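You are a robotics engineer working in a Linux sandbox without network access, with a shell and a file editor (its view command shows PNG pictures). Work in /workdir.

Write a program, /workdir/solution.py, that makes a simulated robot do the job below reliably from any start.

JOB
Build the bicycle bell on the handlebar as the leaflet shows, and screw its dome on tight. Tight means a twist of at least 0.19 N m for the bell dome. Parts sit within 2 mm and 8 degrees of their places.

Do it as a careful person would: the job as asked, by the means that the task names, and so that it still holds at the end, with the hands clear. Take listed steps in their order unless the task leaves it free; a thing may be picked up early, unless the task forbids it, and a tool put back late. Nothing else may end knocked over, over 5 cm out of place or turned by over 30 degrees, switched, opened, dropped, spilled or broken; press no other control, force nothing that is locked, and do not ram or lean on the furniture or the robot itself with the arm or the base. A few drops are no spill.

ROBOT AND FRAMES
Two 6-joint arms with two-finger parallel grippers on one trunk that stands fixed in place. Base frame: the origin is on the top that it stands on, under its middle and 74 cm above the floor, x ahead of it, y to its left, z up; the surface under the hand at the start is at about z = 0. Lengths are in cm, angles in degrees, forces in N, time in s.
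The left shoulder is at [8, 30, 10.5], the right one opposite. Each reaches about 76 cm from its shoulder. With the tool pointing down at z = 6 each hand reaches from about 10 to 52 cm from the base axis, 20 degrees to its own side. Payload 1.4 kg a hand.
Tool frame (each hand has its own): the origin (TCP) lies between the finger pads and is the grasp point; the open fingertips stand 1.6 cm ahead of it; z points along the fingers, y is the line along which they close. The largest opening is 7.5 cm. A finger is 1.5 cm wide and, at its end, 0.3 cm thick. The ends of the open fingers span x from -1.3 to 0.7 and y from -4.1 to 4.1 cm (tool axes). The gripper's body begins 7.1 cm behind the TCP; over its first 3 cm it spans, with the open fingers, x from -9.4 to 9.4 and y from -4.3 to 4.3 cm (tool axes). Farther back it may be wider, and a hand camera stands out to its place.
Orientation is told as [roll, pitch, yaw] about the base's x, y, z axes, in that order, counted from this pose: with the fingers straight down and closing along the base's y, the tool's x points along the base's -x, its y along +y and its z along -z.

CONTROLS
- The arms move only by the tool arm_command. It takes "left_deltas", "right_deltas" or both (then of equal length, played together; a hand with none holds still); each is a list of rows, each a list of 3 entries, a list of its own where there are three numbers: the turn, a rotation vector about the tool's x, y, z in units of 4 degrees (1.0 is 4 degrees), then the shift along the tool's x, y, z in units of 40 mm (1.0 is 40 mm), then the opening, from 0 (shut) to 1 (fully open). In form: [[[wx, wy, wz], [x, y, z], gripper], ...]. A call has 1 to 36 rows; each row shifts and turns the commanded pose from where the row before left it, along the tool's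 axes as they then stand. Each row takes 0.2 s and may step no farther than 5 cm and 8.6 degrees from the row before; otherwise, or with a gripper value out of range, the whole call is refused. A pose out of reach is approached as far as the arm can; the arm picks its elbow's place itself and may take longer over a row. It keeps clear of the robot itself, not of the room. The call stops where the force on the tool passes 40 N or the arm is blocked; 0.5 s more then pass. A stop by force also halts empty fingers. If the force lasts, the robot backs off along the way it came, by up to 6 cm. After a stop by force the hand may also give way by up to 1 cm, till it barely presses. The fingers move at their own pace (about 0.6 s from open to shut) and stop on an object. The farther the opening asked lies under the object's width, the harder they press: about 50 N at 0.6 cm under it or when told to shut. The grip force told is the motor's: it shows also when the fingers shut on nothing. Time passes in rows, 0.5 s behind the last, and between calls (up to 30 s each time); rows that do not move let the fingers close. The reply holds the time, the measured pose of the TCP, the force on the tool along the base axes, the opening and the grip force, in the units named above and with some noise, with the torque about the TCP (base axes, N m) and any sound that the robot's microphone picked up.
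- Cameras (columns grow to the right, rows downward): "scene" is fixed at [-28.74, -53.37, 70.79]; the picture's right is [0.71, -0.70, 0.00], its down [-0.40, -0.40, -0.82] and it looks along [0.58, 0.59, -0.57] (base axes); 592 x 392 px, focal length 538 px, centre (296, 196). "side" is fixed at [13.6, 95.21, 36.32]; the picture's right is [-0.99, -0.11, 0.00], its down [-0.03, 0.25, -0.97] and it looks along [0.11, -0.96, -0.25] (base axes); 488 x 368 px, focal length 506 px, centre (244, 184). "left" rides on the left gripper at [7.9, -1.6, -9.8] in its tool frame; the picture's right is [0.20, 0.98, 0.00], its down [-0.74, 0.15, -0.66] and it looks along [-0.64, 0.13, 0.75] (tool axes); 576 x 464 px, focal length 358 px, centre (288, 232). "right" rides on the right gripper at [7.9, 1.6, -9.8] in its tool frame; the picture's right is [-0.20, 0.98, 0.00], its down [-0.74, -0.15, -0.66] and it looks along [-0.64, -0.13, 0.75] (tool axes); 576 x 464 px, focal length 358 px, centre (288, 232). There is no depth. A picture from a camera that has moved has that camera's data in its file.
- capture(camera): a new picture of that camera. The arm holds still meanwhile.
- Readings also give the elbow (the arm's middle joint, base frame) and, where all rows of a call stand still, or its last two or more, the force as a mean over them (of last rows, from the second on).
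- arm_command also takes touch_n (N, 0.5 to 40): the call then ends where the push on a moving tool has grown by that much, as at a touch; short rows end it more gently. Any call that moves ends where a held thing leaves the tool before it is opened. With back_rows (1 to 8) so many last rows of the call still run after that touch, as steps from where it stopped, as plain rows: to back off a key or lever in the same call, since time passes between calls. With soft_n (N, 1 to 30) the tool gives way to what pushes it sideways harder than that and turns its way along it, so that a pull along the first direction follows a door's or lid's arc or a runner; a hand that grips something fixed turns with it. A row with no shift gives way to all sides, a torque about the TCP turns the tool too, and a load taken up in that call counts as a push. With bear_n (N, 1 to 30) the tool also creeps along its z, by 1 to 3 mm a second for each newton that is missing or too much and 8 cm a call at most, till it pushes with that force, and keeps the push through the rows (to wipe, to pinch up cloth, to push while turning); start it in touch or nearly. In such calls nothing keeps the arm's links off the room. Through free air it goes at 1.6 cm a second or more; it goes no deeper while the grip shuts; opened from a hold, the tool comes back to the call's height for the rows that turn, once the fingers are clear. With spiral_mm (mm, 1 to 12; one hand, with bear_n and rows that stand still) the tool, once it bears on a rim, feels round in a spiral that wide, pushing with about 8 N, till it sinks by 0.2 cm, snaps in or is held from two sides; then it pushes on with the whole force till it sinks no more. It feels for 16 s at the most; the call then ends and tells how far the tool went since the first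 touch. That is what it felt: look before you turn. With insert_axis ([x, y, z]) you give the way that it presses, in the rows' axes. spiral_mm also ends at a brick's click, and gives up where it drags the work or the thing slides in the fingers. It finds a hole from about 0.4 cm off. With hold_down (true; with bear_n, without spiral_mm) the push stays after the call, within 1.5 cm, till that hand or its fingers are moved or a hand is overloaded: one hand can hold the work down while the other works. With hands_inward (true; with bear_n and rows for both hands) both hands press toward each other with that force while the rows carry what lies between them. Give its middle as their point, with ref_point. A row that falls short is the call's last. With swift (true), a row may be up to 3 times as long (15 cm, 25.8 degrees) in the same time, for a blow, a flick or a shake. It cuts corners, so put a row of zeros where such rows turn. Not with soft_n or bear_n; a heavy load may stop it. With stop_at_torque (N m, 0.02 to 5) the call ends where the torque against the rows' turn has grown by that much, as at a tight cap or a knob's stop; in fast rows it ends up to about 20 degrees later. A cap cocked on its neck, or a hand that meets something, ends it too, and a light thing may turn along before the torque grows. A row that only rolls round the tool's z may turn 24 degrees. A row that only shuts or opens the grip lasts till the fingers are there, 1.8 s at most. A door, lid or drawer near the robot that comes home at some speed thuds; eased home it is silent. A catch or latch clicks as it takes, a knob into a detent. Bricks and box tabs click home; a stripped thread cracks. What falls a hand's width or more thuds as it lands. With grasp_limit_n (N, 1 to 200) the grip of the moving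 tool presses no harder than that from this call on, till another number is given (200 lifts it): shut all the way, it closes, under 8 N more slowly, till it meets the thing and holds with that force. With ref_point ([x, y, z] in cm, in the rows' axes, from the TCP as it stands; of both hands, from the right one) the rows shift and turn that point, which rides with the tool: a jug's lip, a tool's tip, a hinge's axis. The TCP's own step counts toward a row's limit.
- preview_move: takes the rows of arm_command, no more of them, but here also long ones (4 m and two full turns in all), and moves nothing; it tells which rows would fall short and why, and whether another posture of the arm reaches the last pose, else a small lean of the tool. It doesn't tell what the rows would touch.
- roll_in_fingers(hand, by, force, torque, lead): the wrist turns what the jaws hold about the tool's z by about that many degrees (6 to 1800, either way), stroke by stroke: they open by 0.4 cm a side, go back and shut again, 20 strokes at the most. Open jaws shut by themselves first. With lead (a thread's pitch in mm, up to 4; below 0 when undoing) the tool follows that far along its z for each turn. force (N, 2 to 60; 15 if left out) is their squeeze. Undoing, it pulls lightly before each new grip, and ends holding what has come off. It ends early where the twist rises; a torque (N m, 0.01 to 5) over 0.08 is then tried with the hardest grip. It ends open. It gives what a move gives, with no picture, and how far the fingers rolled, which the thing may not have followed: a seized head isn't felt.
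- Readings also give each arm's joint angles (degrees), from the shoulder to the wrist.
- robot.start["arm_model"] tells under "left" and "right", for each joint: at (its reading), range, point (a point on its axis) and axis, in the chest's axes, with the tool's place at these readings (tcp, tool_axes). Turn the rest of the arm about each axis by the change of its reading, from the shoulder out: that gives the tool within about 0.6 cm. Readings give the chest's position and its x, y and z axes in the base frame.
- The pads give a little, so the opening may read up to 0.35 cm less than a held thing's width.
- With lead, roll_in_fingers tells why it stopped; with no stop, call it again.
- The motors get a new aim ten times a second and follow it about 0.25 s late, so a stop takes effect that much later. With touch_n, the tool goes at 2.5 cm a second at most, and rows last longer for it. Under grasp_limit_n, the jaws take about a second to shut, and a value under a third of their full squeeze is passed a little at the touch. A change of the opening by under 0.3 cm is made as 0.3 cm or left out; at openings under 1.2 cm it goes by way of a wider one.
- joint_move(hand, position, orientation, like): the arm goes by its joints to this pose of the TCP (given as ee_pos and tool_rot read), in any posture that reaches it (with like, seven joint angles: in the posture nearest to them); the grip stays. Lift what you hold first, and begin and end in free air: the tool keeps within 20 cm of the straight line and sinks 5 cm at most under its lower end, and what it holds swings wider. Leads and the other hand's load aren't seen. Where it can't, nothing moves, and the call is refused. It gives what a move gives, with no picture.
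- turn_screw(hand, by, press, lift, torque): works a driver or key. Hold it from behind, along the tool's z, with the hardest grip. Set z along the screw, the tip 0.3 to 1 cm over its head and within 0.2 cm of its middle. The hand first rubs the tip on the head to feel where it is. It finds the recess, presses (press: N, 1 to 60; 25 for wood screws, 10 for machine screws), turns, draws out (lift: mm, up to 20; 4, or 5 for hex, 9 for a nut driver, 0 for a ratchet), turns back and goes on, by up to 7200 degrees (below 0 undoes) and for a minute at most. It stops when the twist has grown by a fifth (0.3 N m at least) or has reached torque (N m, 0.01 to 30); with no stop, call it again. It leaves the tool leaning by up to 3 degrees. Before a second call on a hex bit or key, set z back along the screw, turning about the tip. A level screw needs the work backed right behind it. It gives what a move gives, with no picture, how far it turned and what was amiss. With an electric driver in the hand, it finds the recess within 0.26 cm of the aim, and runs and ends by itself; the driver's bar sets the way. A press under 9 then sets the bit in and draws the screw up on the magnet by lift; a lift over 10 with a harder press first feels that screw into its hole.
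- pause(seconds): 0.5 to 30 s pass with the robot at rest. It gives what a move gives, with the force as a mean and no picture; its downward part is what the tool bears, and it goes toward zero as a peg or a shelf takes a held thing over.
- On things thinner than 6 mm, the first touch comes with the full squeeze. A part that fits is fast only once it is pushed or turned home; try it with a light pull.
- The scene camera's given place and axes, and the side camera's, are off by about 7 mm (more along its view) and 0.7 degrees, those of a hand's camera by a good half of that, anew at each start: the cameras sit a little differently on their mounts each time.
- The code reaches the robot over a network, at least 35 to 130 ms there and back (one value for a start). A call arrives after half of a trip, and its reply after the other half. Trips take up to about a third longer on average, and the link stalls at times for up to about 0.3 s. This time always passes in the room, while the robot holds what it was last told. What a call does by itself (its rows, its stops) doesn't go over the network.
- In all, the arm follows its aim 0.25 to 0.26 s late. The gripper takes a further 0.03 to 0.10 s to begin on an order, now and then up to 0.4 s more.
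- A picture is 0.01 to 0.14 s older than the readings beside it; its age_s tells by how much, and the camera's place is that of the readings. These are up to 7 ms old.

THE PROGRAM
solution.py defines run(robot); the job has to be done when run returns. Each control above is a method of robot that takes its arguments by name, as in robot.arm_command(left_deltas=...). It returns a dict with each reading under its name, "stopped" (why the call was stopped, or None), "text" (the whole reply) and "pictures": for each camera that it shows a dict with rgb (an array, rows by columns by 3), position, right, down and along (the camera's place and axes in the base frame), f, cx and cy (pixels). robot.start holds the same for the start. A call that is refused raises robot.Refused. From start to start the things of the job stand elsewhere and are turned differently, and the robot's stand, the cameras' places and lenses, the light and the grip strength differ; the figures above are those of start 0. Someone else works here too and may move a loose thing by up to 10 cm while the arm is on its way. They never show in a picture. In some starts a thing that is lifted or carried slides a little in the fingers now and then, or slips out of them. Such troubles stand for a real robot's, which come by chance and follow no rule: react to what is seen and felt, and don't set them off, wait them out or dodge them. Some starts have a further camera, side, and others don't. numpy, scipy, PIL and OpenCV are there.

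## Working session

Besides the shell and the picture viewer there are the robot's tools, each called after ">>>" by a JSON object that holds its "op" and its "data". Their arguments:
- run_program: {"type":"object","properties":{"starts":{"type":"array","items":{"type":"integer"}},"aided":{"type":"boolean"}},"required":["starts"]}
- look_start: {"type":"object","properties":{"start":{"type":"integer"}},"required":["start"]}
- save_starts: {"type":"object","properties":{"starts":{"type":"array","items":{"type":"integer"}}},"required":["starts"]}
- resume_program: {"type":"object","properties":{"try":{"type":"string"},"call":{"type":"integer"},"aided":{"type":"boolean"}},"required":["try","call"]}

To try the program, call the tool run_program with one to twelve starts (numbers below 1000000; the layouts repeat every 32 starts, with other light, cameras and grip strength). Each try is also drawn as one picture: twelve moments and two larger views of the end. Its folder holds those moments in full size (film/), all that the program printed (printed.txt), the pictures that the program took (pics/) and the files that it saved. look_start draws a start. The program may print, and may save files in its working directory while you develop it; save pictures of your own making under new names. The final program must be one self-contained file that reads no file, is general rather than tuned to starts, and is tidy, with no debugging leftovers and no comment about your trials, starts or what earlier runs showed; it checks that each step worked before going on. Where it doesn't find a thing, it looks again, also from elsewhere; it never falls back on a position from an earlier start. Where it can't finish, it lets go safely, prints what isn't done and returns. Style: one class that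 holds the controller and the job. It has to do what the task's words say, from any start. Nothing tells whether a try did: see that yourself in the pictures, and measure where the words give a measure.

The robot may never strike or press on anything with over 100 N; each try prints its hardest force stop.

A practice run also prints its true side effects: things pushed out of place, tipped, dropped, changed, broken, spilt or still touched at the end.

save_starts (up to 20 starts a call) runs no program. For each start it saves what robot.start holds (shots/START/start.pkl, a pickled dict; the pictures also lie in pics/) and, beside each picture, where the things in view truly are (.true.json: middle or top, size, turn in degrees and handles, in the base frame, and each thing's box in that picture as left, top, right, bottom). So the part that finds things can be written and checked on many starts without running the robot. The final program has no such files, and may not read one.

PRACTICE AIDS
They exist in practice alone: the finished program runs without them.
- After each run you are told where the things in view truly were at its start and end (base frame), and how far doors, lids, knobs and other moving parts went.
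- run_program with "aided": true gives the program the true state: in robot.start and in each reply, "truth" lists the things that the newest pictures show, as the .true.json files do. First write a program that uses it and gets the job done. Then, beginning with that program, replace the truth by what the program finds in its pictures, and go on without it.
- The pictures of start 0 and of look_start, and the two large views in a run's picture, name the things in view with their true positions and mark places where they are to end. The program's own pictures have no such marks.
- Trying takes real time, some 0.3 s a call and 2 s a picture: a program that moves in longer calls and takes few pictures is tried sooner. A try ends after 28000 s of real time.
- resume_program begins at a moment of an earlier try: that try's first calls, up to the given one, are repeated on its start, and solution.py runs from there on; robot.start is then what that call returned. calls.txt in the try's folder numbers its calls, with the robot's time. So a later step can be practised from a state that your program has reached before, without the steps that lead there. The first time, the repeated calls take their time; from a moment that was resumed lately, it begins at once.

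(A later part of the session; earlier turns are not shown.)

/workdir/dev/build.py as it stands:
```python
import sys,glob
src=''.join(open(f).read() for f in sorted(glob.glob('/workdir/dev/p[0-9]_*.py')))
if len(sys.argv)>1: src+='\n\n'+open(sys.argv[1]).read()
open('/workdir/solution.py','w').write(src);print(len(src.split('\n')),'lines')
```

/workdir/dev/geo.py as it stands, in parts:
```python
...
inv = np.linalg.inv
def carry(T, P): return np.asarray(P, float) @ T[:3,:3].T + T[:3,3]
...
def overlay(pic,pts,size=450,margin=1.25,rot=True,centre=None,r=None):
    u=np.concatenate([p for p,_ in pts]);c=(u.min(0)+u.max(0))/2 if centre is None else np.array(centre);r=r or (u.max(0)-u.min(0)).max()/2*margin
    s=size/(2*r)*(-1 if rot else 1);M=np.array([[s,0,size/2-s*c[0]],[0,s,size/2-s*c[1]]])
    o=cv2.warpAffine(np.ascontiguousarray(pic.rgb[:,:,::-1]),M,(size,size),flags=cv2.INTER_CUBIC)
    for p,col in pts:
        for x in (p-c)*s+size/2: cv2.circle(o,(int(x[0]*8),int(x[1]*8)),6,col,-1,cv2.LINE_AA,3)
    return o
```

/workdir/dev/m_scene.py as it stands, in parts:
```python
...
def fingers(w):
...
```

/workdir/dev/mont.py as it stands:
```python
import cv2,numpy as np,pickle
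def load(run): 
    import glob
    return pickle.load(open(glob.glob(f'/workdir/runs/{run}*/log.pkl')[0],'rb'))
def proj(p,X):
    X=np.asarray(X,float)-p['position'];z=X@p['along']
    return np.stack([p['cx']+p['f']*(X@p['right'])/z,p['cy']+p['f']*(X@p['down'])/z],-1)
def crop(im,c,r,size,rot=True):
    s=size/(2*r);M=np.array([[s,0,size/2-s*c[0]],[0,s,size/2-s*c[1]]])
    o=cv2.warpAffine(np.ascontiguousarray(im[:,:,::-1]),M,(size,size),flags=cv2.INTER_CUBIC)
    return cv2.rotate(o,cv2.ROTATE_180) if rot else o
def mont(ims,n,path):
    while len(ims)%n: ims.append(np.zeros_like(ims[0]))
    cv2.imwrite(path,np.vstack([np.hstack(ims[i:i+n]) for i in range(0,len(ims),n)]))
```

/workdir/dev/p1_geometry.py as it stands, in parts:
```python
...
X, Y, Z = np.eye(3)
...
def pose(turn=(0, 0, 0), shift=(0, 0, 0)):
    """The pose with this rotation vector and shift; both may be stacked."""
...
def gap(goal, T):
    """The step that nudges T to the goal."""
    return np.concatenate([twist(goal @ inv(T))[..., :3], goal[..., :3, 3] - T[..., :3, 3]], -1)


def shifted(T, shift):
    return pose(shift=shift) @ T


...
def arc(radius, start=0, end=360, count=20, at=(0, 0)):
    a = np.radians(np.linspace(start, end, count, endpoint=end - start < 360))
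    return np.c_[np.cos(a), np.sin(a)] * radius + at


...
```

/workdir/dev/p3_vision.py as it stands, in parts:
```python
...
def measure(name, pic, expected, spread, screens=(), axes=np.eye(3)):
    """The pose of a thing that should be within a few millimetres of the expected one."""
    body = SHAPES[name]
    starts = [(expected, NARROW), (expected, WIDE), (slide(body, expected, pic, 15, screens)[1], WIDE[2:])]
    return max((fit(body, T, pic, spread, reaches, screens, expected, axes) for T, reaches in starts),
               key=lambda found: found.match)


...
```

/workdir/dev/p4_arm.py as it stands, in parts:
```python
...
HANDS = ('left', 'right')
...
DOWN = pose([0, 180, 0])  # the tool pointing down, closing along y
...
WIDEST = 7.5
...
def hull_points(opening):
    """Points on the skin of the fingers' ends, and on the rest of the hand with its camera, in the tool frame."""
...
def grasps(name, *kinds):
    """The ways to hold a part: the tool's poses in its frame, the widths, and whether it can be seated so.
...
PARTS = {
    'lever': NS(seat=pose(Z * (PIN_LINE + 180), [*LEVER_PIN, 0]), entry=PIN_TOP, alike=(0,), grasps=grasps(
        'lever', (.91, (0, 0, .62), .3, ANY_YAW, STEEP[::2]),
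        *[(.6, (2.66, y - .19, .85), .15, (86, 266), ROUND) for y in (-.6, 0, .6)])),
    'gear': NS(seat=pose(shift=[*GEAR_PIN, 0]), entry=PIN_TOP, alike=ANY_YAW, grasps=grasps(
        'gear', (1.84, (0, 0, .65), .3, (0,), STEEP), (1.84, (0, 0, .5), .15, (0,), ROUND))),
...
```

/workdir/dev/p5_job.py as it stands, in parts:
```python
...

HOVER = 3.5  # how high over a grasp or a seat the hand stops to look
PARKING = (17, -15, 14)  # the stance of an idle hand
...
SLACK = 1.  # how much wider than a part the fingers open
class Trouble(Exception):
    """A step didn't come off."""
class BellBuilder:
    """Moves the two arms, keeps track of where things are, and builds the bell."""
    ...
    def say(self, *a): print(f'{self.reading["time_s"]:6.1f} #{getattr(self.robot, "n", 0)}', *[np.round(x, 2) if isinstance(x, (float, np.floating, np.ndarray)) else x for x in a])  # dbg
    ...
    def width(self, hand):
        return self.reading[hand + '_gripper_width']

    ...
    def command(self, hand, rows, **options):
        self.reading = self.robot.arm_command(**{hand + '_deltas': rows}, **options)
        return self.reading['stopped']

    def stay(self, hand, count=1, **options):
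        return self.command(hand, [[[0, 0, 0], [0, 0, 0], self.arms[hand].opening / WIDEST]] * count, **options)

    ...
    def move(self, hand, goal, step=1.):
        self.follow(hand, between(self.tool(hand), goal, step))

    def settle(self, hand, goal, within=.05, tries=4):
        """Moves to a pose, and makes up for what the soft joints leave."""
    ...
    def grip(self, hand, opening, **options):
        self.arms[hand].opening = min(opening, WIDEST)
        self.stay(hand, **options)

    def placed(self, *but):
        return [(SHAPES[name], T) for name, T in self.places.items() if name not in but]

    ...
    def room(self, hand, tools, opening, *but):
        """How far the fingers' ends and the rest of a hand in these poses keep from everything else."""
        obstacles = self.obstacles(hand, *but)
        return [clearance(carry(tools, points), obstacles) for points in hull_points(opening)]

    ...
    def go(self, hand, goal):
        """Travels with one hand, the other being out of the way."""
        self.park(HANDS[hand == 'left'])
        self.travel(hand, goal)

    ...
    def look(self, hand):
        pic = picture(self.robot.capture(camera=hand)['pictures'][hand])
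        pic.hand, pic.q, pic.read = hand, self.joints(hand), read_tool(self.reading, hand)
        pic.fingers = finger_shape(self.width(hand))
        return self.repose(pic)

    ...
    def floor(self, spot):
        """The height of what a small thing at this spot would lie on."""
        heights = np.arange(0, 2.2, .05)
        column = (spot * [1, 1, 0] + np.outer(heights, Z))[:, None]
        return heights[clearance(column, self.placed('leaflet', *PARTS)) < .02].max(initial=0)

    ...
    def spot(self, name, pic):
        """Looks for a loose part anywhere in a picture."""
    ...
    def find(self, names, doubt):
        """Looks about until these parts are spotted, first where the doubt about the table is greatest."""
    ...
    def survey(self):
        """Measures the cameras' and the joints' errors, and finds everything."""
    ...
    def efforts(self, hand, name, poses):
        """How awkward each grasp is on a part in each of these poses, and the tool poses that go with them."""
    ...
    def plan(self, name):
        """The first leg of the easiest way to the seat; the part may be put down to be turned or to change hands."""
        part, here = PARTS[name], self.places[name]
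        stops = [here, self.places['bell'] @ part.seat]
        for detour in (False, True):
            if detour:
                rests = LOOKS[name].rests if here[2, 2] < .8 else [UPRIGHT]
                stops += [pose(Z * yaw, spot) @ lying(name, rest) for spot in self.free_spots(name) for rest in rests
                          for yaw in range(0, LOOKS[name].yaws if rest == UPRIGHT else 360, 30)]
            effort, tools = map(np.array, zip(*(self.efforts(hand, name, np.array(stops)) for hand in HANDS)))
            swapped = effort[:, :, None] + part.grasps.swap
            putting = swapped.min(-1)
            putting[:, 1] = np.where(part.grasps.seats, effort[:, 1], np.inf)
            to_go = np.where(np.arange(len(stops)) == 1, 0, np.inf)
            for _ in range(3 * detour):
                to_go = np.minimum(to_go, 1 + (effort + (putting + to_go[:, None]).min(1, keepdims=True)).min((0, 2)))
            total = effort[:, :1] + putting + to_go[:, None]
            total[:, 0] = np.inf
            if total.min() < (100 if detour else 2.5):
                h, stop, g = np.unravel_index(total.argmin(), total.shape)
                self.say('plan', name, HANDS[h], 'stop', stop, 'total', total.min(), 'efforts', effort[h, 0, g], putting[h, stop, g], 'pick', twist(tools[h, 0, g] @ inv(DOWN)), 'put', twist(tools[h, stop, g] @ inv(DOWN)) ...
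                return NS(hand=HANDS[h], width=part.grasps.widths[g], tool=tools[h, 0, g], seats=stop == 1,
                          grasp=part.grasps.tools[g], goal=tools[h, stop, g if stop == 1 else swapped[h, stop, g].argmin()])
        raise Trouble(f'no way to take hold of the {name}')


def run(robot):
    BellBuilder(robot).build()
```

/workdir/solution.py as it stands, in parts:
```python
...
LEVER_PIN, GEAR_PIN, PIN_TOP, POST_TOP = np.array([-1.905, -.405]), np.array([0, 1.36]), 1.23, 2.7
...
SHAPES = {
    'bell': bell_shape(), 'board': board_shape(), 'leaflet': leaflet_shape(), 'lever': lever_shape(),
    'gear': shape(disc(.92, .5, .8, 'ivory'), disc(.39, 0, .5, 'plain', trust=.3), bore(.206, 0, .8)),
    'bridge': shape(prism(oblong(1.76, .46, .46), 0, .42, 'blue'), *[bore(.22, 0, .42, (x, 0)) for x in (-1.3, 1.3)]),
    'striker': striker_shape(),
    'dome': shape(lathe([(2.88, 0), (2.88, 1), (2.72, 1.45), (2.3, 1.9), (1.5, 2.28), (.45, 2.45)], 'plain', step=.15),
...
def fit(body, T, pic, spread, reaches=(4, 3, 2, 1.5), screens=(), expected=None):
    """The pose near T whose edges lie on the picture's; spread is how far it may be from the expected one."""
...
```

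```bash
cd /workdir/dev; python - <<'E'
s=open('p5_job.py').read()
i=s.index('\n\ndef run(robot)')
s=s[:i]+'''
    # -- handling

    def refresh(self, name, pic, spread):
        """Measures the bell or the board anew, as this hand sees it from here."""
        screens = self.placed('bell', 'board', 'leaflet') + self.load(pic)
        found = max((fit(SHAPES[name], self.places[name], pic, spread, reaches, screens)
                     for reaches in (WIDE, (24, 18, 13) + WIDE)), key=lambda found: found.match)
        self.say('refresh', name, found.match, found.share, gap(found.T, self.places[name]))  # dbg
        if found.match > LOOKS[name].match and found.share > .15:
            self.places[name] = found.T
            return True

    def load(self, pic):
        held = self.arms[pic.hand].held
        return [(SHAPES[held.name], pic.tool @ held.T)] if held else []

    def check_hold(self, pic):
        """Measures how the part sits in the fingers."""
        held = self.arms[pic.hand].held
        found = measure(held.name, pic, pic.tool @ held.T, [2, 6, 5, .25, .04, .15], axes=pic.tool[:3, :3])
        self.say('hold', held.name, found.match, found.share, gap(inv(pic.tool) @ found.T, held.T))  # dbg
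        self.robot.show(pic, [(held.name, found.T), ('bell', self.places['bell'])], 'hold')  # dbg
        if found.match < .6 * LOOKS[held.name].match:
            raise Trouble(f'the {held.name} has slipped')
        held.T = inv(pic.tool) @ found.T

    def pick(self, name):
        """Takes a part up, and returns the leg of its way that the grasp is meant for."""
        for _ in range(5):
            leg, before = self.plan(name), self.places[name]
            self.arms[leg.hand].opening = min(leg.width + SLACK, WIDEST)
            self.go(leg.hand, shifted(leg.tool, Z * HOVER))
            pic = self.look(leg.hand)
            for fixed in ('bell', 'board'):
                if fixed in self.places:
                    self.refresh(fixed, pic, [.1, .1, 1, .5, .5, .2])
            found = measure(name, pic, before, [3, 3, 10, 1, 1, .25], self.placed(name, 'board'))
            self.say('hover', name, found.match, found.share, gap(found.T, before), found.T[:3, 3])  # dbg
            self.robot.show(pic, [(name, found.T)], 'hover')  # dbg
            if found.match > LOOKS[name].match:
                self.places[name] = found.T
                miss = gap(found.T, before)
                if norm(miss[:3]) < 10 and norm(miss[3:]) < 1:
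                    break
            elif not self.spot(name, pic):
                self.find_again(name, before)
        else:
            raise Trouble(f'the {name} could not be measured')
        hand, tool = leg.hand, self.places[name] @ inv(before) @ leg.tool
        self.move(hand, shifted(tool, Z * 1.2))
        self.settle(hand, shifted(tool, Z * 1.2), .1)
        self.settle(hand, tool)
        self.grip(hand, max(leg.width - .8, 0))
        self.say('grip', self.width(hand), self.reading[hand + '_finger_force'], gap(tool, self.tool(hand)))  # dbg
        if abs(self.width(hand) + .15 - leg.width) > .35:
            raise Trouble(f'the fingers missed the {name}')
        self.arms[hand].held = NS(name=name, T=inv(leg.grasp))
        del self.places[name]
        self.move(hand, shifted(tool, Z * HOVER), .7)
        return leg

    def find_again(self, name, last):
        self.places.pop(name, None)
        self.find([name], .02 + np.exp(-norm(self.table - last[:3, 3], axis=1) / 7))

    def let_go(self, hand):
        arm = self.arms[hand]
        self.places[arm.held.name], arm.held = self.tool(hand) @ arm.held.T, None
        self.grip(hand, self.width(hand) + SLACK, grasp_limit_n=200)
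        self.stay(hand)
        self.move(hand, shifted(self.tool(hand), Z * HOVER), .7)

    def put_down(self, leg):
        hand, held = leg.hand, self.arms[leg.hand].held
        self.go(hand, shifted(leg.goal, Z * HOVER))
        self.check_hold(self.look(hand))
        goal = shifted(leg.goal, -Z * carry(leg.goal @ held.T, SHAPES[held.name].corners)[:, 2].min())
        self.move(hand, shifted(goal, Z * .5))
        self.settle(hand, shifted(goal, Z * .5), .15)
        for _ in range(8):  # dbg
            self.move(hand, shifted(self.tool(hand), -Z * .12)); self.say('down', gap(self.tool(hand), goal), np.array(self.reading[hand + '_force']))  # dbg
        self.let_go(hand)

    def line_up(self, hand, seat, height, within):
        """Brings the held part over its seat by sight, its underside at this height over the bell's floor."""
        held, over = self.arms[hand].held, shifted(seat, Z * (height - seat[2, 3]))
        for _ in range(5):
            self.settle(hand, self.places['bell'] @ over @ inv(held.T), within * .7)
            pic = self.look(hand)
            if not self.refresh('bell', pic, [1, 1, 1, .5, .5, .5]):
                raise Trouble('the base of the bell is not where it was')
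            self.check_hold(pic)
            miss = gap(over, inv(self.places['bell']) @ pic.tool @ held.T)
            self.say('line up', height, miss)  # dbg
            if norm(miss[3:5]) < within and norm(miss[:3]) < 2:
                return

    def depth(self, hand, seat):
        """How far the held part is over its seat."""
        return (inv(self.places['bell']) @ self.tool(hand) @ self.arms[hand].held.T - seat)[2, 3]

    def seat(self, name, leg):
        hand, part = leg.hand, PARTS[name]
        seat = leg.seat
        self.go(hand, self.places['bell'] @ shifted(seat, Z * HOVER) @ leg.grasp)
        self.line_up(hand, seat, POST_TOP + .6, .2)
        self.line_up(hand, seat, part.entry + .3, .06)
        for _ in range(30):
            before = self.depth(hand, seat)
            self.move(hand, shifted(self.tool(hand), -Z * .15))
            self.say('down', gap(inv(self.places['bell']) @ self.tool(hand) @ self.arms[hand].held.T, seat), np.array(self.reading[hand + '_force']))  # dbg
            if self.depth(hand, seat) < .05 or _ * .15 - (part.entry + .3 - seat[2, 3] - self.depth(hand, seat)) > .5:
                break
        if self.depth(hand, seat) > .15:
            self.stay(hand, 2, bear_n=6, spiral_mm=2.5, insert_axis=(-Z @ self.tool(hand)[:3, :3]).tolist())
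            self.say('spiral', gap(inv(self.places['bell']) @ self.tool(hand) @ self.arms[hand].held.T, seat), np.array(self.reading[hand + '_force']))  # dbg
        self.check_hold(self.look(hand))
        self.let_go(hand)
        pic = self.look(hand)
        self.refresh('bell', pic, [1, 1, 1, .5, .5, .5])
        found = measure(name, pic, self.places['bell'] @ seat, [3, 3, 10, .03, .03, .3], self.placed(name))
        self.say('seated', name, found.match, gap(inv(self.places['bell']) @ found.T, seat))  # dbg
        self.robot.show(pic, [(name, found.T), ('bell', self.places['bell'])], 'seated')  # dbg
        self.places[name] = found.T
        self.seated.append(name)

    def build(self):
        self.survey()
        for name in list(PARTS)[:4]:
            while name not in self.seated:
                leg = self.pick(name)
                if leg.seats:
                    self.seat(name, leg)
                else:
                    self.put_down(leg)


def run(robot):
    robot = __import__('logged').Logged(robot, globals())  # dbg
    try:  # dbg
        BellBuilder(robot).build()  # dedent
    finally: robot.save()  # dbg
'''
s=s.replace("grasp=part.grasps.tools[g], goal=","seat=inv(self.places['bell']) @ tools[h, 1, g] @ inv(part.grasps.tools[g]),\n                          grasp=part.grasps.tools[g], goal=")
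s=s.replace("HOVER = 3.5 ","import sys; sys.path.insert(0, '/workdir/dev'); np.set_printoptions(linewidth=200, suppress=True, precision=2)  # dbg\nHOVER = 3.5 ")
open('p5_job.py','w').write(s)
E
cat > logged.py <<'E'
import pickle,time,cv2,numpy as np
from types import SimpleNamespace as NS
from mont import mont
from geo import overlay
class Logged:
    """dev wrapper: keeps every capture with the reading before it"""
    def __init__(s,r,G=None): s.r=r;s.start=r.start;s.last=r.start;s.log=[];s.Refused=r.Refused;s.tag='';s.truth=None;s.n=0;s.G=G;s.ims=[];s.calls=[]
    def __getattr__(s,name):
        def call(**kw):
            out=getattr(s.r,name)(**kw);s.n+=1
            s.calls.append((name,kw,{k:v for k,v in out.items()}))
            if name=='capture':
                s.truth=out.get('truth');s.rgb=out['pictures'][kw['camera']]['rgb']
            elif name!='preview_move':
                s.last=out;notes=[l for l in out['text'].split('\n') if l.split(':')[0] not in out and l.strip()]
                if notes or out['stopped']: print(f'   [{s.n} {name}]',out['stopped'],notes)
            return out
        return call
    def show(s,pic,things,label):
        G=s.G;placed=[(G['SHAPES'][n],T) for n,T in things];pts=[]
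        for i,(m,T) in enumerate(placed):
            pts.append((G['edges'](m,T,pic,placed[:i]+placed[i+1:],stride=3).pixels,(0,255,0) if i==0 else (255,0,255)))
        c=G['carry'](things[0][1],placed[0][0].corners).mean(0)
        im=overlay(NS(rgb=((s.rgb/255.)**.7*255).astype(np.uint8)),pts,300,centre=G['project'](pic,c),r=3.8*pic.f/np.linalg.norm(c-pic.T[:3,3]))
        cv2.putText(im,f'{s.n} {label} {things[0][0]}',(3,14),0,.5,(0,255,255));s.ims.append(im)
    def save(s):
        pickle.dump((s.start,s.calls),open('calls.pkl','wb'))
        for k in range(0,len(s.ims),24): mont(s.ims[k:k+24],6,f'show{k//24}.png')
E
cd /workdir/dev; python build.py
```

```text
1074 lines
```

>>> {"op": "run_program", "data": {"starts": [43]}}

```text
start 43: the program crashed; ended at 75 s after 42 calls; force stops 0; side effects: none; picture: runs/014_start43/film.png
truly, at the start (base frame, cm): thumb lever middle [21.6, 8.4, 0.7], turned -119.0 degrees; gear middle [39.3, 26.1, 2.0], turned -84.0 degrees; bridge middle [34.4, 18.0, 2.2], turned -84.0 degrees; striker middle [38.0, 35.2, 0.7], turned 175.0 degrees; bell dome middle [28.6, -20.9, 1.3], turned 54.0 degrees; bell parts board middle [36.7, 21.8, 1.1], turned -84.0 degrees; bell leaflet middle [59.4, 13.8, 13.3], turned -94.0 degrees
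truly, at the end (base frame, cm): thumb lever middle [22.8, 6.0, 0.3], turned -97.0 degrees; gear middle [39.3, 26.1, 2.0], turned -84.0 degrees; bridge middle [34.4, 18.0, 2.2], turned -84.0 degrees; striker middle [38.0, 35.2, 0.7], turned 175.0 degrees; bell dome middle [28.6, -20.9, 1.3], turned 54.0 degrees; bell parts board middle [36.7, 21.8, 1.1], turned -84.0 degrees; bell leaflet middle [59.4, 13.8, 13.3], turned -94.0 degrees
, np.float64(-0.2), np.float64(-0.2), np.float64(-0.2), np.float64(-0.2), np.float64(-2.4)]
  32.0 #16 tight route [np.float64(-0.2), np.float64(-0.2), np.float64(-0.2), np.float64(-0.2), np.float64(-0.3), np.float64(-2.8)]
  52.9 #28 spotted lever 0.8 1.0 [   1.48   -0.32 -167.47   21.37    8.23   -0.71]
  52.9 #28 spotted gear 0.8 1.0 [ 0.97 -1.9  -0.87 38.7  26.08  1.59]
  52.9 #28 spotted bridge 0.92 1.0 [-3.72 -0.32 94.07 33.88 17.89  1.61]
  52.9 #28 spotted striker 0.8 1.0 [ -1.22   1.65 173.66  37.54  35.31   0.05]
  52.9 #28 spotted dome 0.61 0.9 [  0.05   0.55  -1.65  27.63 -21.52  -0.1 ]
  52.9 #28 plan lever right stop 1 total 0.68 efforts 0.26 0.43 pick [ -1.24  -0.4  132.52  21.22   8.67   1.96] put [  0.    -0.   162.4   27.6   -1.44   9.22]
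  62.1 #30 refresh bell 0.39 0.06 [ 0.18  0.08 -1.33 -0.78 -0.31  0.45]
  62.1 #30 refresh board 0.49 0.3 [ 0.04 -0.02 -0.62 -0.4   0.16  0.23]
  62.1 #30 hover lever 0.72 1.0 [ 2.69  1.56 -0.98 -0.53  0.19 -0.14] [20.76  8.8  -0.1 ]
  66.8 #35 settle 3 [ 0.   -0.06 -0.1   0.04 -0.01 -0.11]
  70.3 #39 settle 3 [-0.13  0.1  -0.19  0.1  -0.06 -0.3 ]
  71.4 #40 grip 0.72 56.7 [-0.26  0.25  0.02 -0.05 -0.03 -0.3 ]
   [42 arm_command] stopped in row 6 (right hand): the held thing left the tool; the commanded pose is now the measured one []
Traceback (most recent call last):
  File "solution.py", line 1072, in run
    BellBuilder(robot).build()  # dedent
    ~~~~~~~~~~~~~~~~~~~~~~~~^^
  File "solution.py", line 1064, in build
    self.seat(name, leg)
    ~~~~~~~~~^^^^^^^^^^^
  File "solution.py", line 1036, in seat
    self.go(hand, self.places['bell'] @ shifted(seat, Z * HOVER) @ leg.grasp)
    ~~~~~~~^^^^^^^^^^^^^^^^^^^^^^^^^^^^^^^^^^^^^^^^^^^^^^^^^^^^^^^^^^^^^^^^^^
  File "solution.py", line 747, in go
    self.travel(hand, goal)
    ~~~~~~~~~~~^^^^^^^^^^^^
  File "solution.py", line 730, in travel
    self.follow(hand, max(routes, key=lambda route: route[:2])[2])
    ~~~~~~~~~~~^^^^^^^^^^^^^^^^^^^^^^^^^^^^^^^^^^^^^^^^^^^^^^^^^^^
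  File "solution.py", line 667, in follow
    raise Trouble(f'the {hand} arm was stopped: {self.reading["stopped"]}')
<run_path>.Trouble: the right arm was stopped: stopped in row 6 (right hand): the held thing left the tool; the commanded pose is now the measured one
```

```bash
cd /workdir/runs/014_start43; ls . film; head -20 printed.txt | cut -c1-200; cat > /workdir/dev/calls.py <<'E'
import pickle,sys,numpy as np,glob
np.set_printoptions(linewidth=220,suppress=True,precision=2)
st,C=pickle.load(open(glob.glob(f'/workdir/runs/{sys.argv[1]}*/calls.pkl')[0],'rb'))
for i in range(int(sys.argv[2]),min(int(sys.argv[3]),len(C))+1):
    n,kw,o=C[i-1]
    if n=='capture': print(i,n,kw['camera']);continue
    h=kw.get('hand') or ('left' if 'left_deltas' in kw else 'right');r=kw.get(h+'_deltas',[[[0]*3,[0]*3,0]])
    print(i,n[:4],h[0],len(r),np.sum([x[1] for x in r],0)*4,{k:v for k,v in kw.items() if 'deltas' not in k and k!='insert_axis'},o['time_s'],np.array(o[h+'_ee_pos']),np.array(o[h+'_tool_rot']),'F',np.array(o[h+'_force']),'T',np.array(o[h+'_wrist_torque']),o[h+'_gripper_width'],o[h+'_finger_force'],o['stopped'] or '')
E
python /workdir/dev/calls.py 014 29 42
```

```text
.:
calls.pkl
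calls.txt
film
film.png
pics
printed.txt
show0.png
solution.py

film:
00_0s.png
01_7s.png
02_13s.png
03_22s.png
04_32s.png
05_38s.png
06_45s.png
07_50s.png
08_62s.png
09_68s.png
10_73s.png
11_75s.png
  25.3 #15 tight route [np.float64(-0.2), np.float64(-0.2), np.float64(-0.2), np.float64(-0.2), np.float64(-0.2), np.float64(-2.4)]
  32.0 #16 tight route [np.float64(-0.2), np.float64(-0.2), np.float64(-0.2), np.float64(-0.2), np.float64(-0.3), np.float64(-2.8)]
  52.9 #28 spotted lever 0.8 1.0 [   1.48   -0.32 -167.47   21.37    8.23   -0.71]
  52.9 #28 spotted gear 0.8 1.0 [ 0.97 -1.9  -0.87 38.7  26.08  1.59]
  52.9 #28 spotted bridge 0.92 1.0 [-3.72 -0.32 94.07 33.88 17.89  1.61]
  52.9 #28 spotted striker 0.8 1.0 [ -1.22   1.65 173.66  37.54  35.31   0.05]
  52.9 #28 spotted dome 0.61 0.9 [  0.05   0.55  -1.65  27.63 -21.52  -0.1 ]
  52.9 #28 plan lever right stop 1 total 0.68 efforts 0.26 0.43 pick [ -1.24  -0.4  132.52  21.22   8.67   1.96] put [  0.    -0.   162.4   27.6   -1.44   9.22]
  62.1 #30 refresh bell 0.39 0.06 [ 0.18  0.08 -1.33 -0.78 -0.31  0.45]
  62.1 #30 refresh board 0.49 0.3 [ 0.04 -0.02 -0.62 -0.4   0.16  0.23]
  62.1 #30 hover lever 0.72 1.0 [ 2.69  1.56 -0.98 -0.53  0.19 -0.14] [20.76  8.8  -0.1 ]
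  66.8 #35 settle 3 [ 0.   -0.06 -0.1   0.04 -0.01 -0.11]
  70.3 #39 settle 3 [-0.13  0.1  -0.19  0.1  -0.06 -0.3 ]
  71.4 #40 grip 0.72 56.7 [-0.26  0.25  0.02 -0.05 -0.03 -0.3 ]
   [42 arm_command] stopped in row 6 (right hand): the held thing left the tool; the commanded pose is now the measured one []
Traceback (most recent call last):
29 arm_ r 15 [-17.2  -11.9    9.82] {} 62.1 [21.69  9.29  6.19] [ -3.1  -1.4 130.9] F [-0.5 -0.9  0.6] T [-0.01 -0.05 -0.03] 1.91 0.0 
30 capture right
31 arm_ r 3 [-0.2   0.32  2.85] {} 63.7 [21.26  9.48  3.04] [ -2.8  -3.1 130.5] F [0.6 0.4 0.1] T [-0.01  0.01  0.  ] 1.91 0.1 
32 arm_ r 1 [ 0.1  -0.05 -0.3 ] {} 64.4 [21.32  9.41  3.15] [ -2.7  -4.  129.9] F [1.4 3.4 0.2] T [-0.06 -0.03  0.06] 1.91 0.1 
33 arm_ r 1 [ 0.01 -0.05 -0.18] {} 65.2 [21.42  9.29  3.11] [ -2.6  -3.8 129.8] F [-0.9 -0.3  0.1] T [ 0.   -0.01 -0.02] 1.91 0.0 
34 arm_ r 1 [-0.15 -0.05 -0.21] {} 66.0 [21.46  9.55  3.53] [ -3.   -4.1 129.9] F [ 0.3  2.8 -0.5] T [ 0.   -0.02 -0.05] 1.91 0.1 
35 arm_ r 1 [0.06 0.17 0.18] {} 66.8 [21.33  9.43  3.44] [ -2.9  -3.9 130.1] F [0.  1.3 1.5] T [ 0.01  0.   -0.05] 1.91 0.1 
36 arm_ r 3 [0.12 0.04 1.3 ] {} 67.9 [21.37  9.44  2.51] [ -3.2  -4.1 130. ] F [-0.5 -0.5 -0.1] T [-0.01 -0.02 -0.01] 1.91 0.1 
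37 arm_ r 1 [0.04 0.03 0.38] {} 68.8 [21.23  9.49  2.49] [ -3.3  -4.2 130.2] F [1.5 2.3 2.6] T [-0.04  0.05 -0.02] 1.91 0.0 
38 arm_ r 1 [ 0.16 -0.05  0.35] {} 69.6 [21.36  9.44  2.4 ] [ -3.   -3.8 130. ] F [-1.2 -1.9  1.5] T [ 0.    0.01 -0.02] 1.92 0.5 
39 arm_ r 1 [0.03 0.01 0.27] {} 70.3 [21.27  9.49  2.43] [ -3.1  -3.9 130.2] F [0.3 2.4 6.6] T [-0.07  0.07  0.02] 1.91 0.5 
40 arm_ r 1 [0 0 0] {} 71.4 [21.42  9.45  2.44] [ -3.3  -3.9 130. ] F [0.  0.9 6.1] T [-0.04  0.14  0.  ] 0.72 56.7 
41 arm_ r 5 [-0.21 -0.09 -3.19] {} 73.0 [21.45  9.18  4.21] [ -2.3  -3.3 129.9] F [-0.7 -3.1 -0.7] T [0.06 0.01 0.  ] 0.72 56.7 
42 arm_ r 13 [10.64  3.   -9.65] {} 74.8 [21.44  9.19 11.74] [ -5.   -4.9 130.2] F [-0.9 -1.9 -1.3] T [ 0.03 -0.03  0.02] 0.0 42.2 stopped in row 6 (right hand): the held thing left the tool; the commanded pose is now the measured one
```

View /workdir/runs/014_start43/film.png

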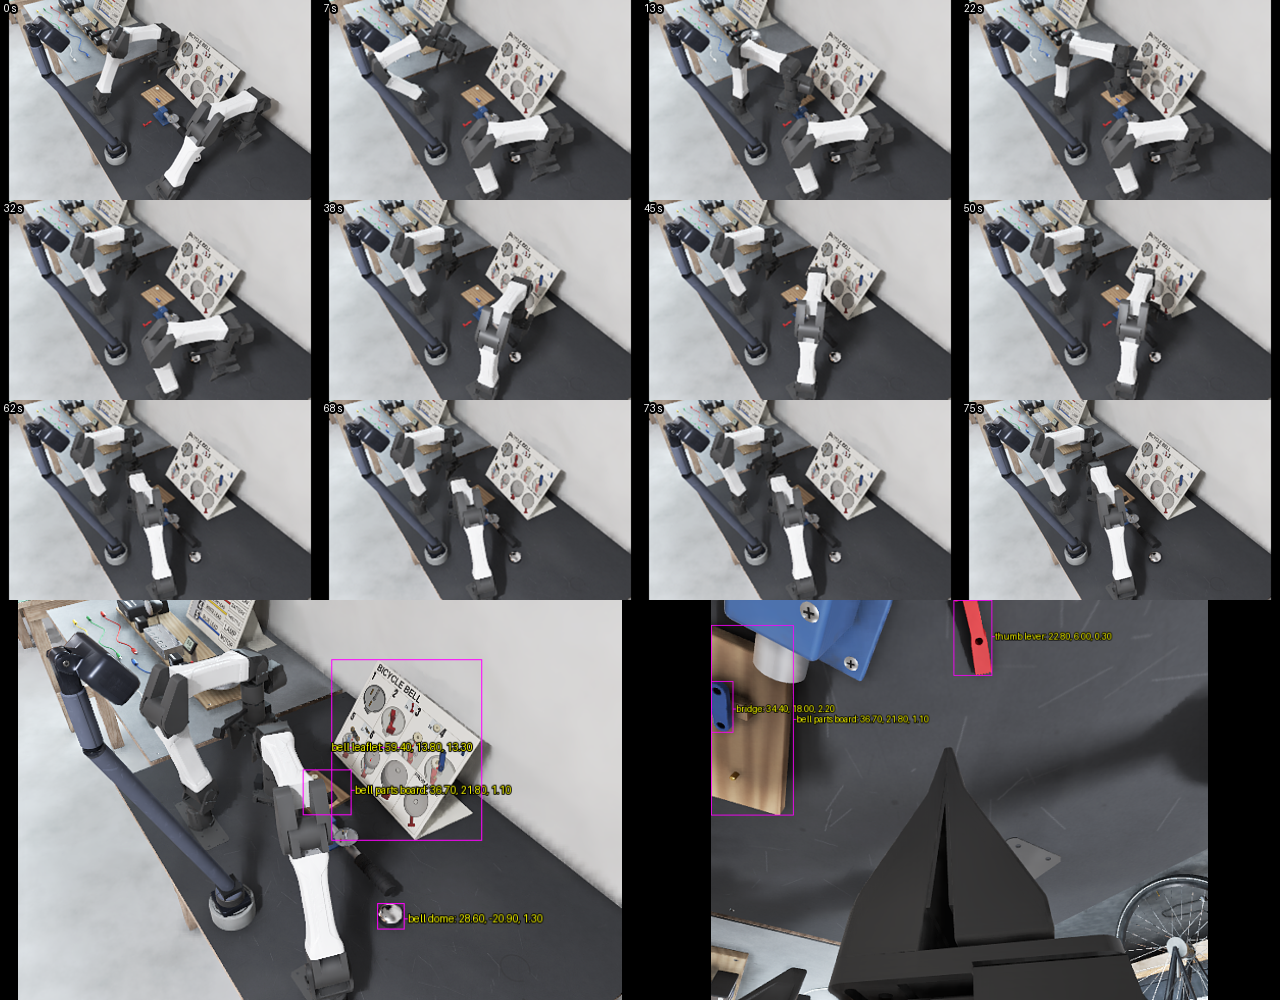

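```bash
cd /workdir; cat dev/f2.py dev/f3.py | head -70; ls runs/009_start0 runs/004_start0; cat runs/009_start0/solution.py | head -60; tail -25 runs/009_start0/printed.txt | cut -c1-200
```

```text
from fitshapes import *
L6=load('006');ims=[];side=[pose([90,0,0]),pose([-90,0,0])]
par=dict(L=2.0,w=.55,z0=.86,z1=1.1,pr=.42,r=.26,a=1.55,wr=.62,z2=1.15,z3=1.3,z4=1.4,rr=.3);m=striker(par);V=[]
for run,r in(('008_start15',[pose()]),('008_start29',[pose()]),('008_start20',side)):
    V+=[init(m,pic_of(l),l['c'],r,25) for l in load(run) if l['tag']=='striker']
c=np.array([23.6,.9,.7]);W=[]
for l in load('005'):
    p=pic_of(l);u=project(p,c)
    if 40<u[0]<540 and 30<u[1]<300 and norm(c-p.T[:3,3])<27 and len(W)<4: W.append(init(m,p,c,[pose([180,0,0])],20))
V+=W
m=joint(striker,par,[k for k in par if k!='a'],V,[3,3,2,2,2,1.5,1.5,1.5]);ims+=[ov(m,v) for v in V[:10:3]+V[10:15]+V[15:16]]
print(np.array([twist(v.T) for v in V]))
par=dict(R=.93,z=.45,r=.21,pr=.33);m=gear(par)
def init1(m,pic,c,R,span):
    s,T=slide(m,shifted(R,c),pic,span,width=3);f=fit(m,T,pic,[3,3,15,2,2,2],(6,6,4,4,3,3,2,1.5));print(round(s,2),round(f.match,2));return NS(pic=pic,T=f.T)
V=[init1(m,pic_of(l),np.array([24.2,14.8,1.6]),pose(),70) for l in L6[:7]]
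m=joint(gear,par,['z','r'],V,[3,3,2,2,2,1.5,1.5,1.5]);ims+=[ov(m,v) for v in V[:5]];print(np.array([twist(v.T) for v in V]))
par=dict(R=.46,h=.42,r=.22);m=bridge(par)
V=[init1(m,pic_of(l),np.array([18.1,7.6,2.0]),pose([0,0,-93]),70) for l in L6[7:14]]
m=joint(bridge,par,list(par),V,[3,3,2,2,2,1.5,1.5,1.5]);ims+=[ov(m,v) for v in V[:5]];print(np.array([twist(v.T) for v in V]))
mont(ims,5,'/workdir/v/a.png')
from fitshapes import *
import time
L6=load('006');ims=[];side=[pose([90,0,0]),pose([-90,0,0])]
rng=np.random.default_rng(0)
def basin(name,pic,T,reaches):
    m=SHAPES[name];out=[];t=time.time()
    for i in range(12):
        ray=unit(T[:3,3]-pic.T[:3,3]);T0=nudged(T,np.r_[rng.normal(0,[4,4,4]),ray*rng.normal(0,.8)+rng.normal(0,.1,3)])
        out.append(fit(m,T0,pic,[8,8,15,2,2,2],reaches))
    b=max(out,key=lambda f:f.match);ok=sum(norm(f.T[:3,3]-b.T[:3,3])<.25 for f in out)
    return b,ok,(time.time()-t)/12
sets=[]
for l in L6[7:14]:
    p=pic_of(l);sets.append(('bridge',p,slide(SHAPES['bridge'],pose([0,0,-93],[18.1,7.6,2]),p,70,width=3)[1]))
for l in L6[:7]:
    p=pic_of(l);sets.append(('gear',p,slide(SHAPES['gear'],pose([0,0,0],[24.2,14.8,1.6]),p,70,width=3)[1]))
for l in load('008_start20'):
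    p=pic_of(l);sets.append(('striker',p,slide(SHAPES['striker'],pose([-78,-46,50],[26.3,-.5,.6]),p,30,width=3)[1]))
for l in load('008_start15')[:5]:
    p=pic_of(l);sets.append(('striker',p,slide(SHAPES['striker'],pose([0,0,-45],[18.8,-18.9,0]),p,40,width=3)[1]))
for l in L6[21:28]:
    p=pic_of(l);sets.append(('dome',p,slide(SHAPES['dome'],pose([0,0,0],[22.8,-19.9,0]),p,30,width=3)[1]))
for name,p,T in sets:
    r=[]
    for reaches in((6,6,4,4,3,3,2,1.5),(9,7,6,5,4,3,2,1.5),(7,5,3,2,1.5)):
        b,ok,t=basin(name,p,T,reaches);r.append((ok,round(float(b.match),2)));T=b.T
    print(name,r,round(t,3),twist(b.T))
    ims.append(ov(SHAPES[name],NS(pic=p,T=b.T)))
mont(ims[1:5]+ims[8:9]+ims[14:19]+ims[24:29],5,'/workdir/v/a.png')
runs/004_start0:
calls.txt
film
film.png
pics
printed.txt
solution.py

runs/009_start0:
calls.txt
film
film.png
pics
printed.txt
solution.py
import sys;sys.path.insert(0,'/workdir/dev')
from base import *
np.set_printoptions(linewidth=200,suppress=True,precision=2)
def run(robot):
    b=B(robot);h='right';A=b.arm[h]
    b.go('left',[24,34,14],rot([0,0,0]),quiet=True)
    P=np.array([28.6,-6.5,13.]);R=rot([0,0,90])
    b.go(h,P,R,quiet=True);b.go(h,P,R)
    rng=np.random.default_rng(0)
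    def err(p):
        pm,Rm=b.pose(h);return np.r_[(pm-p)*10,np.degrees(logm(Rm@R.T))]
    def path(pts):
        rows=[];p0,R0_=np.zeros(3),np.eye(3)
        for d,w in pts:
            Rn=expm(np.radians(w));rows.append([list(np.degrees(logm(R.T@R0_.T@Rn@R))/4),list((R0_@R).T@(np.array(d)-p0)/4),1]);p0,R0_=np.array(d),Rn
        b.last=robot.arm_command(right_deltas=rows)
    J=A.fk(b.q(h),True)[2]
    def jd(dq): v=J@np.radians(dq);return v[:3],np.degrees(v[3:])
    print('J',J)
    print('plain integrator')
    for t in range(4):
        p=P+rng.uniform(-.3,.3,3)
        for k in range(4): b.go(h,p,R,quiet=True);print(t,k,err(p))
    for name,seq in (('return',[1,1,1,.6,.3,.1,0]),('return fast',[1,1,1,0]),('degauss',[1,1,-.7,-.7,.5,.5,-.35,-.35,.22,.22,-.12,-.12,0])):
        print(name)
        d,w=jd(np.array([1.,-1,1,1.5,1.5,3])*(1 if name!='degauss' else .6));print(d,w)
        path([(d*s,w*s) for s in seq])
        for t in range(5):
            p=P+rng.uniform(-.3,.3,3)
            for k in range(3):
                e=err(p);path([(d*s-e[:3]/10,w*s-e[3:]) for s in seq]);print(t,k,err(p),b.last['right_force'],b.last['time_s'])
2 1 [ 0.57  0.95  0.94 -0.    0.1   0.1 ] [0.6, 2.1, 1.9] 62.9
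2 2 [-0.33 -0.35 -0.96  0.   -0.1   0.1 ] [-1.4, -1.4, -1.2] 64.3
3 0 [ 0.18 -0.54  1.1  -0.   -0.1   0.  ] [-1.2, -0.7, -1.1] 65.7
3 1 [-1.42 -0.24 -0.3   0.    0.3  -0.1 ] [-0.6, 0.5, 0.0] 67.1
3 2 [ 0.88  0.66  0.8  -0.   -0.1  -0.1 ] [-1.6, -0.7, 0.4] 68.5
4 0 [-0.05  0.37 -1.03  0.1   0.1  -0.1 ] [-1.4, 0.0, -0.2] 69.8
4 1 [ 0.25  0.27  0.87  0.   -0.2   0.1 ] [1.8, 2.6, 0.8] 71.3
4 2 [ 1.55  0.07  0.27  0.   -0.2   0.1 ] [0.7, 0.7, 1.0] 72.7
degauss
[-0.58 -0.42  0.19] [-1.28 -0.15 -1.19]
0 0 [-0.17  1.07 -0.25  0.1   0.    0.2 ] [-0.4, -1.0, -1.0] 79.0
0 1 [ 0.13 -0.43  0.45 -0.   -0.2   0.  ] [-0.5, -0.9, -0.5] 82.2
0 2 [-0.07 -0.13  0.15 -0.1   0.   -0.1 ] [0.4, 1.1, 0.2] 85.4
1 0 [-0.14 -0.06 -0.44  0.1  -0.    0.  ] [0.4, 0.1, -0.2] 88.6
1 1 [ 0.06 -0.46  0.26 -0.1  -0.    0.1 ] [-0.1, -0.3, 0.9] 91.8
1 2 [ 0.96  1.34  0.76  0.2  -0.1   0.1 ] [0.0, 0.5, -0.6] 95.0
2 0 [-1.6  -0.3  -0.12 -0.2   0.   -0.2 ] [1.0, 0.4, -0.8] 98.2
2 1 [ 0.2  -0.2  -1.42 -0.3   0.4   0.4 ] [-1.3, -2.0, -2.5] 101.5
2 2 [ 0.9   1.3   1.38  0.5  -0.5  -0.2 ] [1.1, -0.6, 0.5] 104.7
3 0 [ 0.16 -1.76  0.15 -0.1   0.1  -0.  ] [0.6, -1.2, -0.9] 107.9
3 1 [-0.74 -0.26 -0.85 -0.2   0.1  -0.1 ] [-0.1, -1.0, -1.2] 111.1
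3 2 [-0.24  0.24 -0.35  0.1  -0.   -0.2 ] [-0.5, -0.2, -0.8] 114.3
4 0 [ 0.38  0.9  -0.6   0.    0.    0.6 ] [0.7, 0.9, 0.0] 117.5
4 1 [ 0.78 -0.5  -0.7  -0.1   0.1  -0.1 ] [-0.5, -1.1, -0.3] 120.6
4 2 [ 0.18  0.6  -0.2   0.2  -0.1  -0.3 ] [0.2, -0.4, 0.0] 123.8
```

```bash
cd /workdir/dev; cat > e_touch.py <<'E'
def run(robot):
    r=__import__('logged').Logged(robot,globals());b=BellBuilder(r)
    try:
        b.survey();rng=np.random.default_rng(0)
        for name in PARTS:
            E=[b.efforts(h,name,b.places[name][None]) for h in HANDS];k=int(np.argmin([e[0].min() for e in E]));h=HANDS[k];tool=E[k][1][0,E[k][0][0].argmin()]
            b.arms[h].opening=3.;b.go(h,shifted(tool,Z*HOVER));zs=[]
            for up in(3.5,2.):
                b.move(h,shifted(tool,Z*up));pic=b.look(h)
                f=measure(name,pic,b.places[name],[3,3,10,1,1,1],b.placed(name,'board'));r.show(pic,[(name,f.T)],'h');zs+=[f.T[2,3],f.match]
            if name in('gear','bridge'): spot=b.places['board'][:3,3]
            else:
                c=np.c_[arc(5.5,count=12),np.zeros(12)]+b.places[name][:3,3];tt=np.array([shifted(tool,(x-tool[:3,3])*[1,1,0]+Z*.5) for x in c]);spot=c[np.minimum(*b.room(h,tt,1.)).argmax()]
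            t=tool.copy();t[:3,3]=[*spot[:2],1.6+b.floor(spot)+1.]
            b.arms[h].opening=1.;b.go(h,shifted(t,Z*3));b.move(h,t);out=[]
            for i in range(9):
                b.command(h,[[[0,0,0],(-Z@t[:3,:3]*.25/4).tolist(),1/7.5]])
                out.append((carry(b.tool(h),hull_points(1.)[0])[:,2].min()-b.floor(spot),b.reading[h+'_force'][2]))
            print(name,h,'vision z',np.round(zs,2),'tip',np.round(out,2).T)
            b.move(h,shifted(t,Z*4))
        h='right';T=b.places['bell']@pose(Z*20,[0,0,8])@DOWN;b.go(h,T);print('WALK',r.n)
        for i in range(130):
            d=rng.normal(0,1,3)*rng.choice([0,.03,.08,.2]);e=gap(T,b.tool(h))
            b.command(h,[[(e[:3]@T[:3,:3]*.05).tolist(),((d+e[3:]*.2)@T[:3,:3]/4).tolist(),1/7.5]])
    finally: r.save()
E
python build.py e_touch.py
```

```text
1101 lines
```

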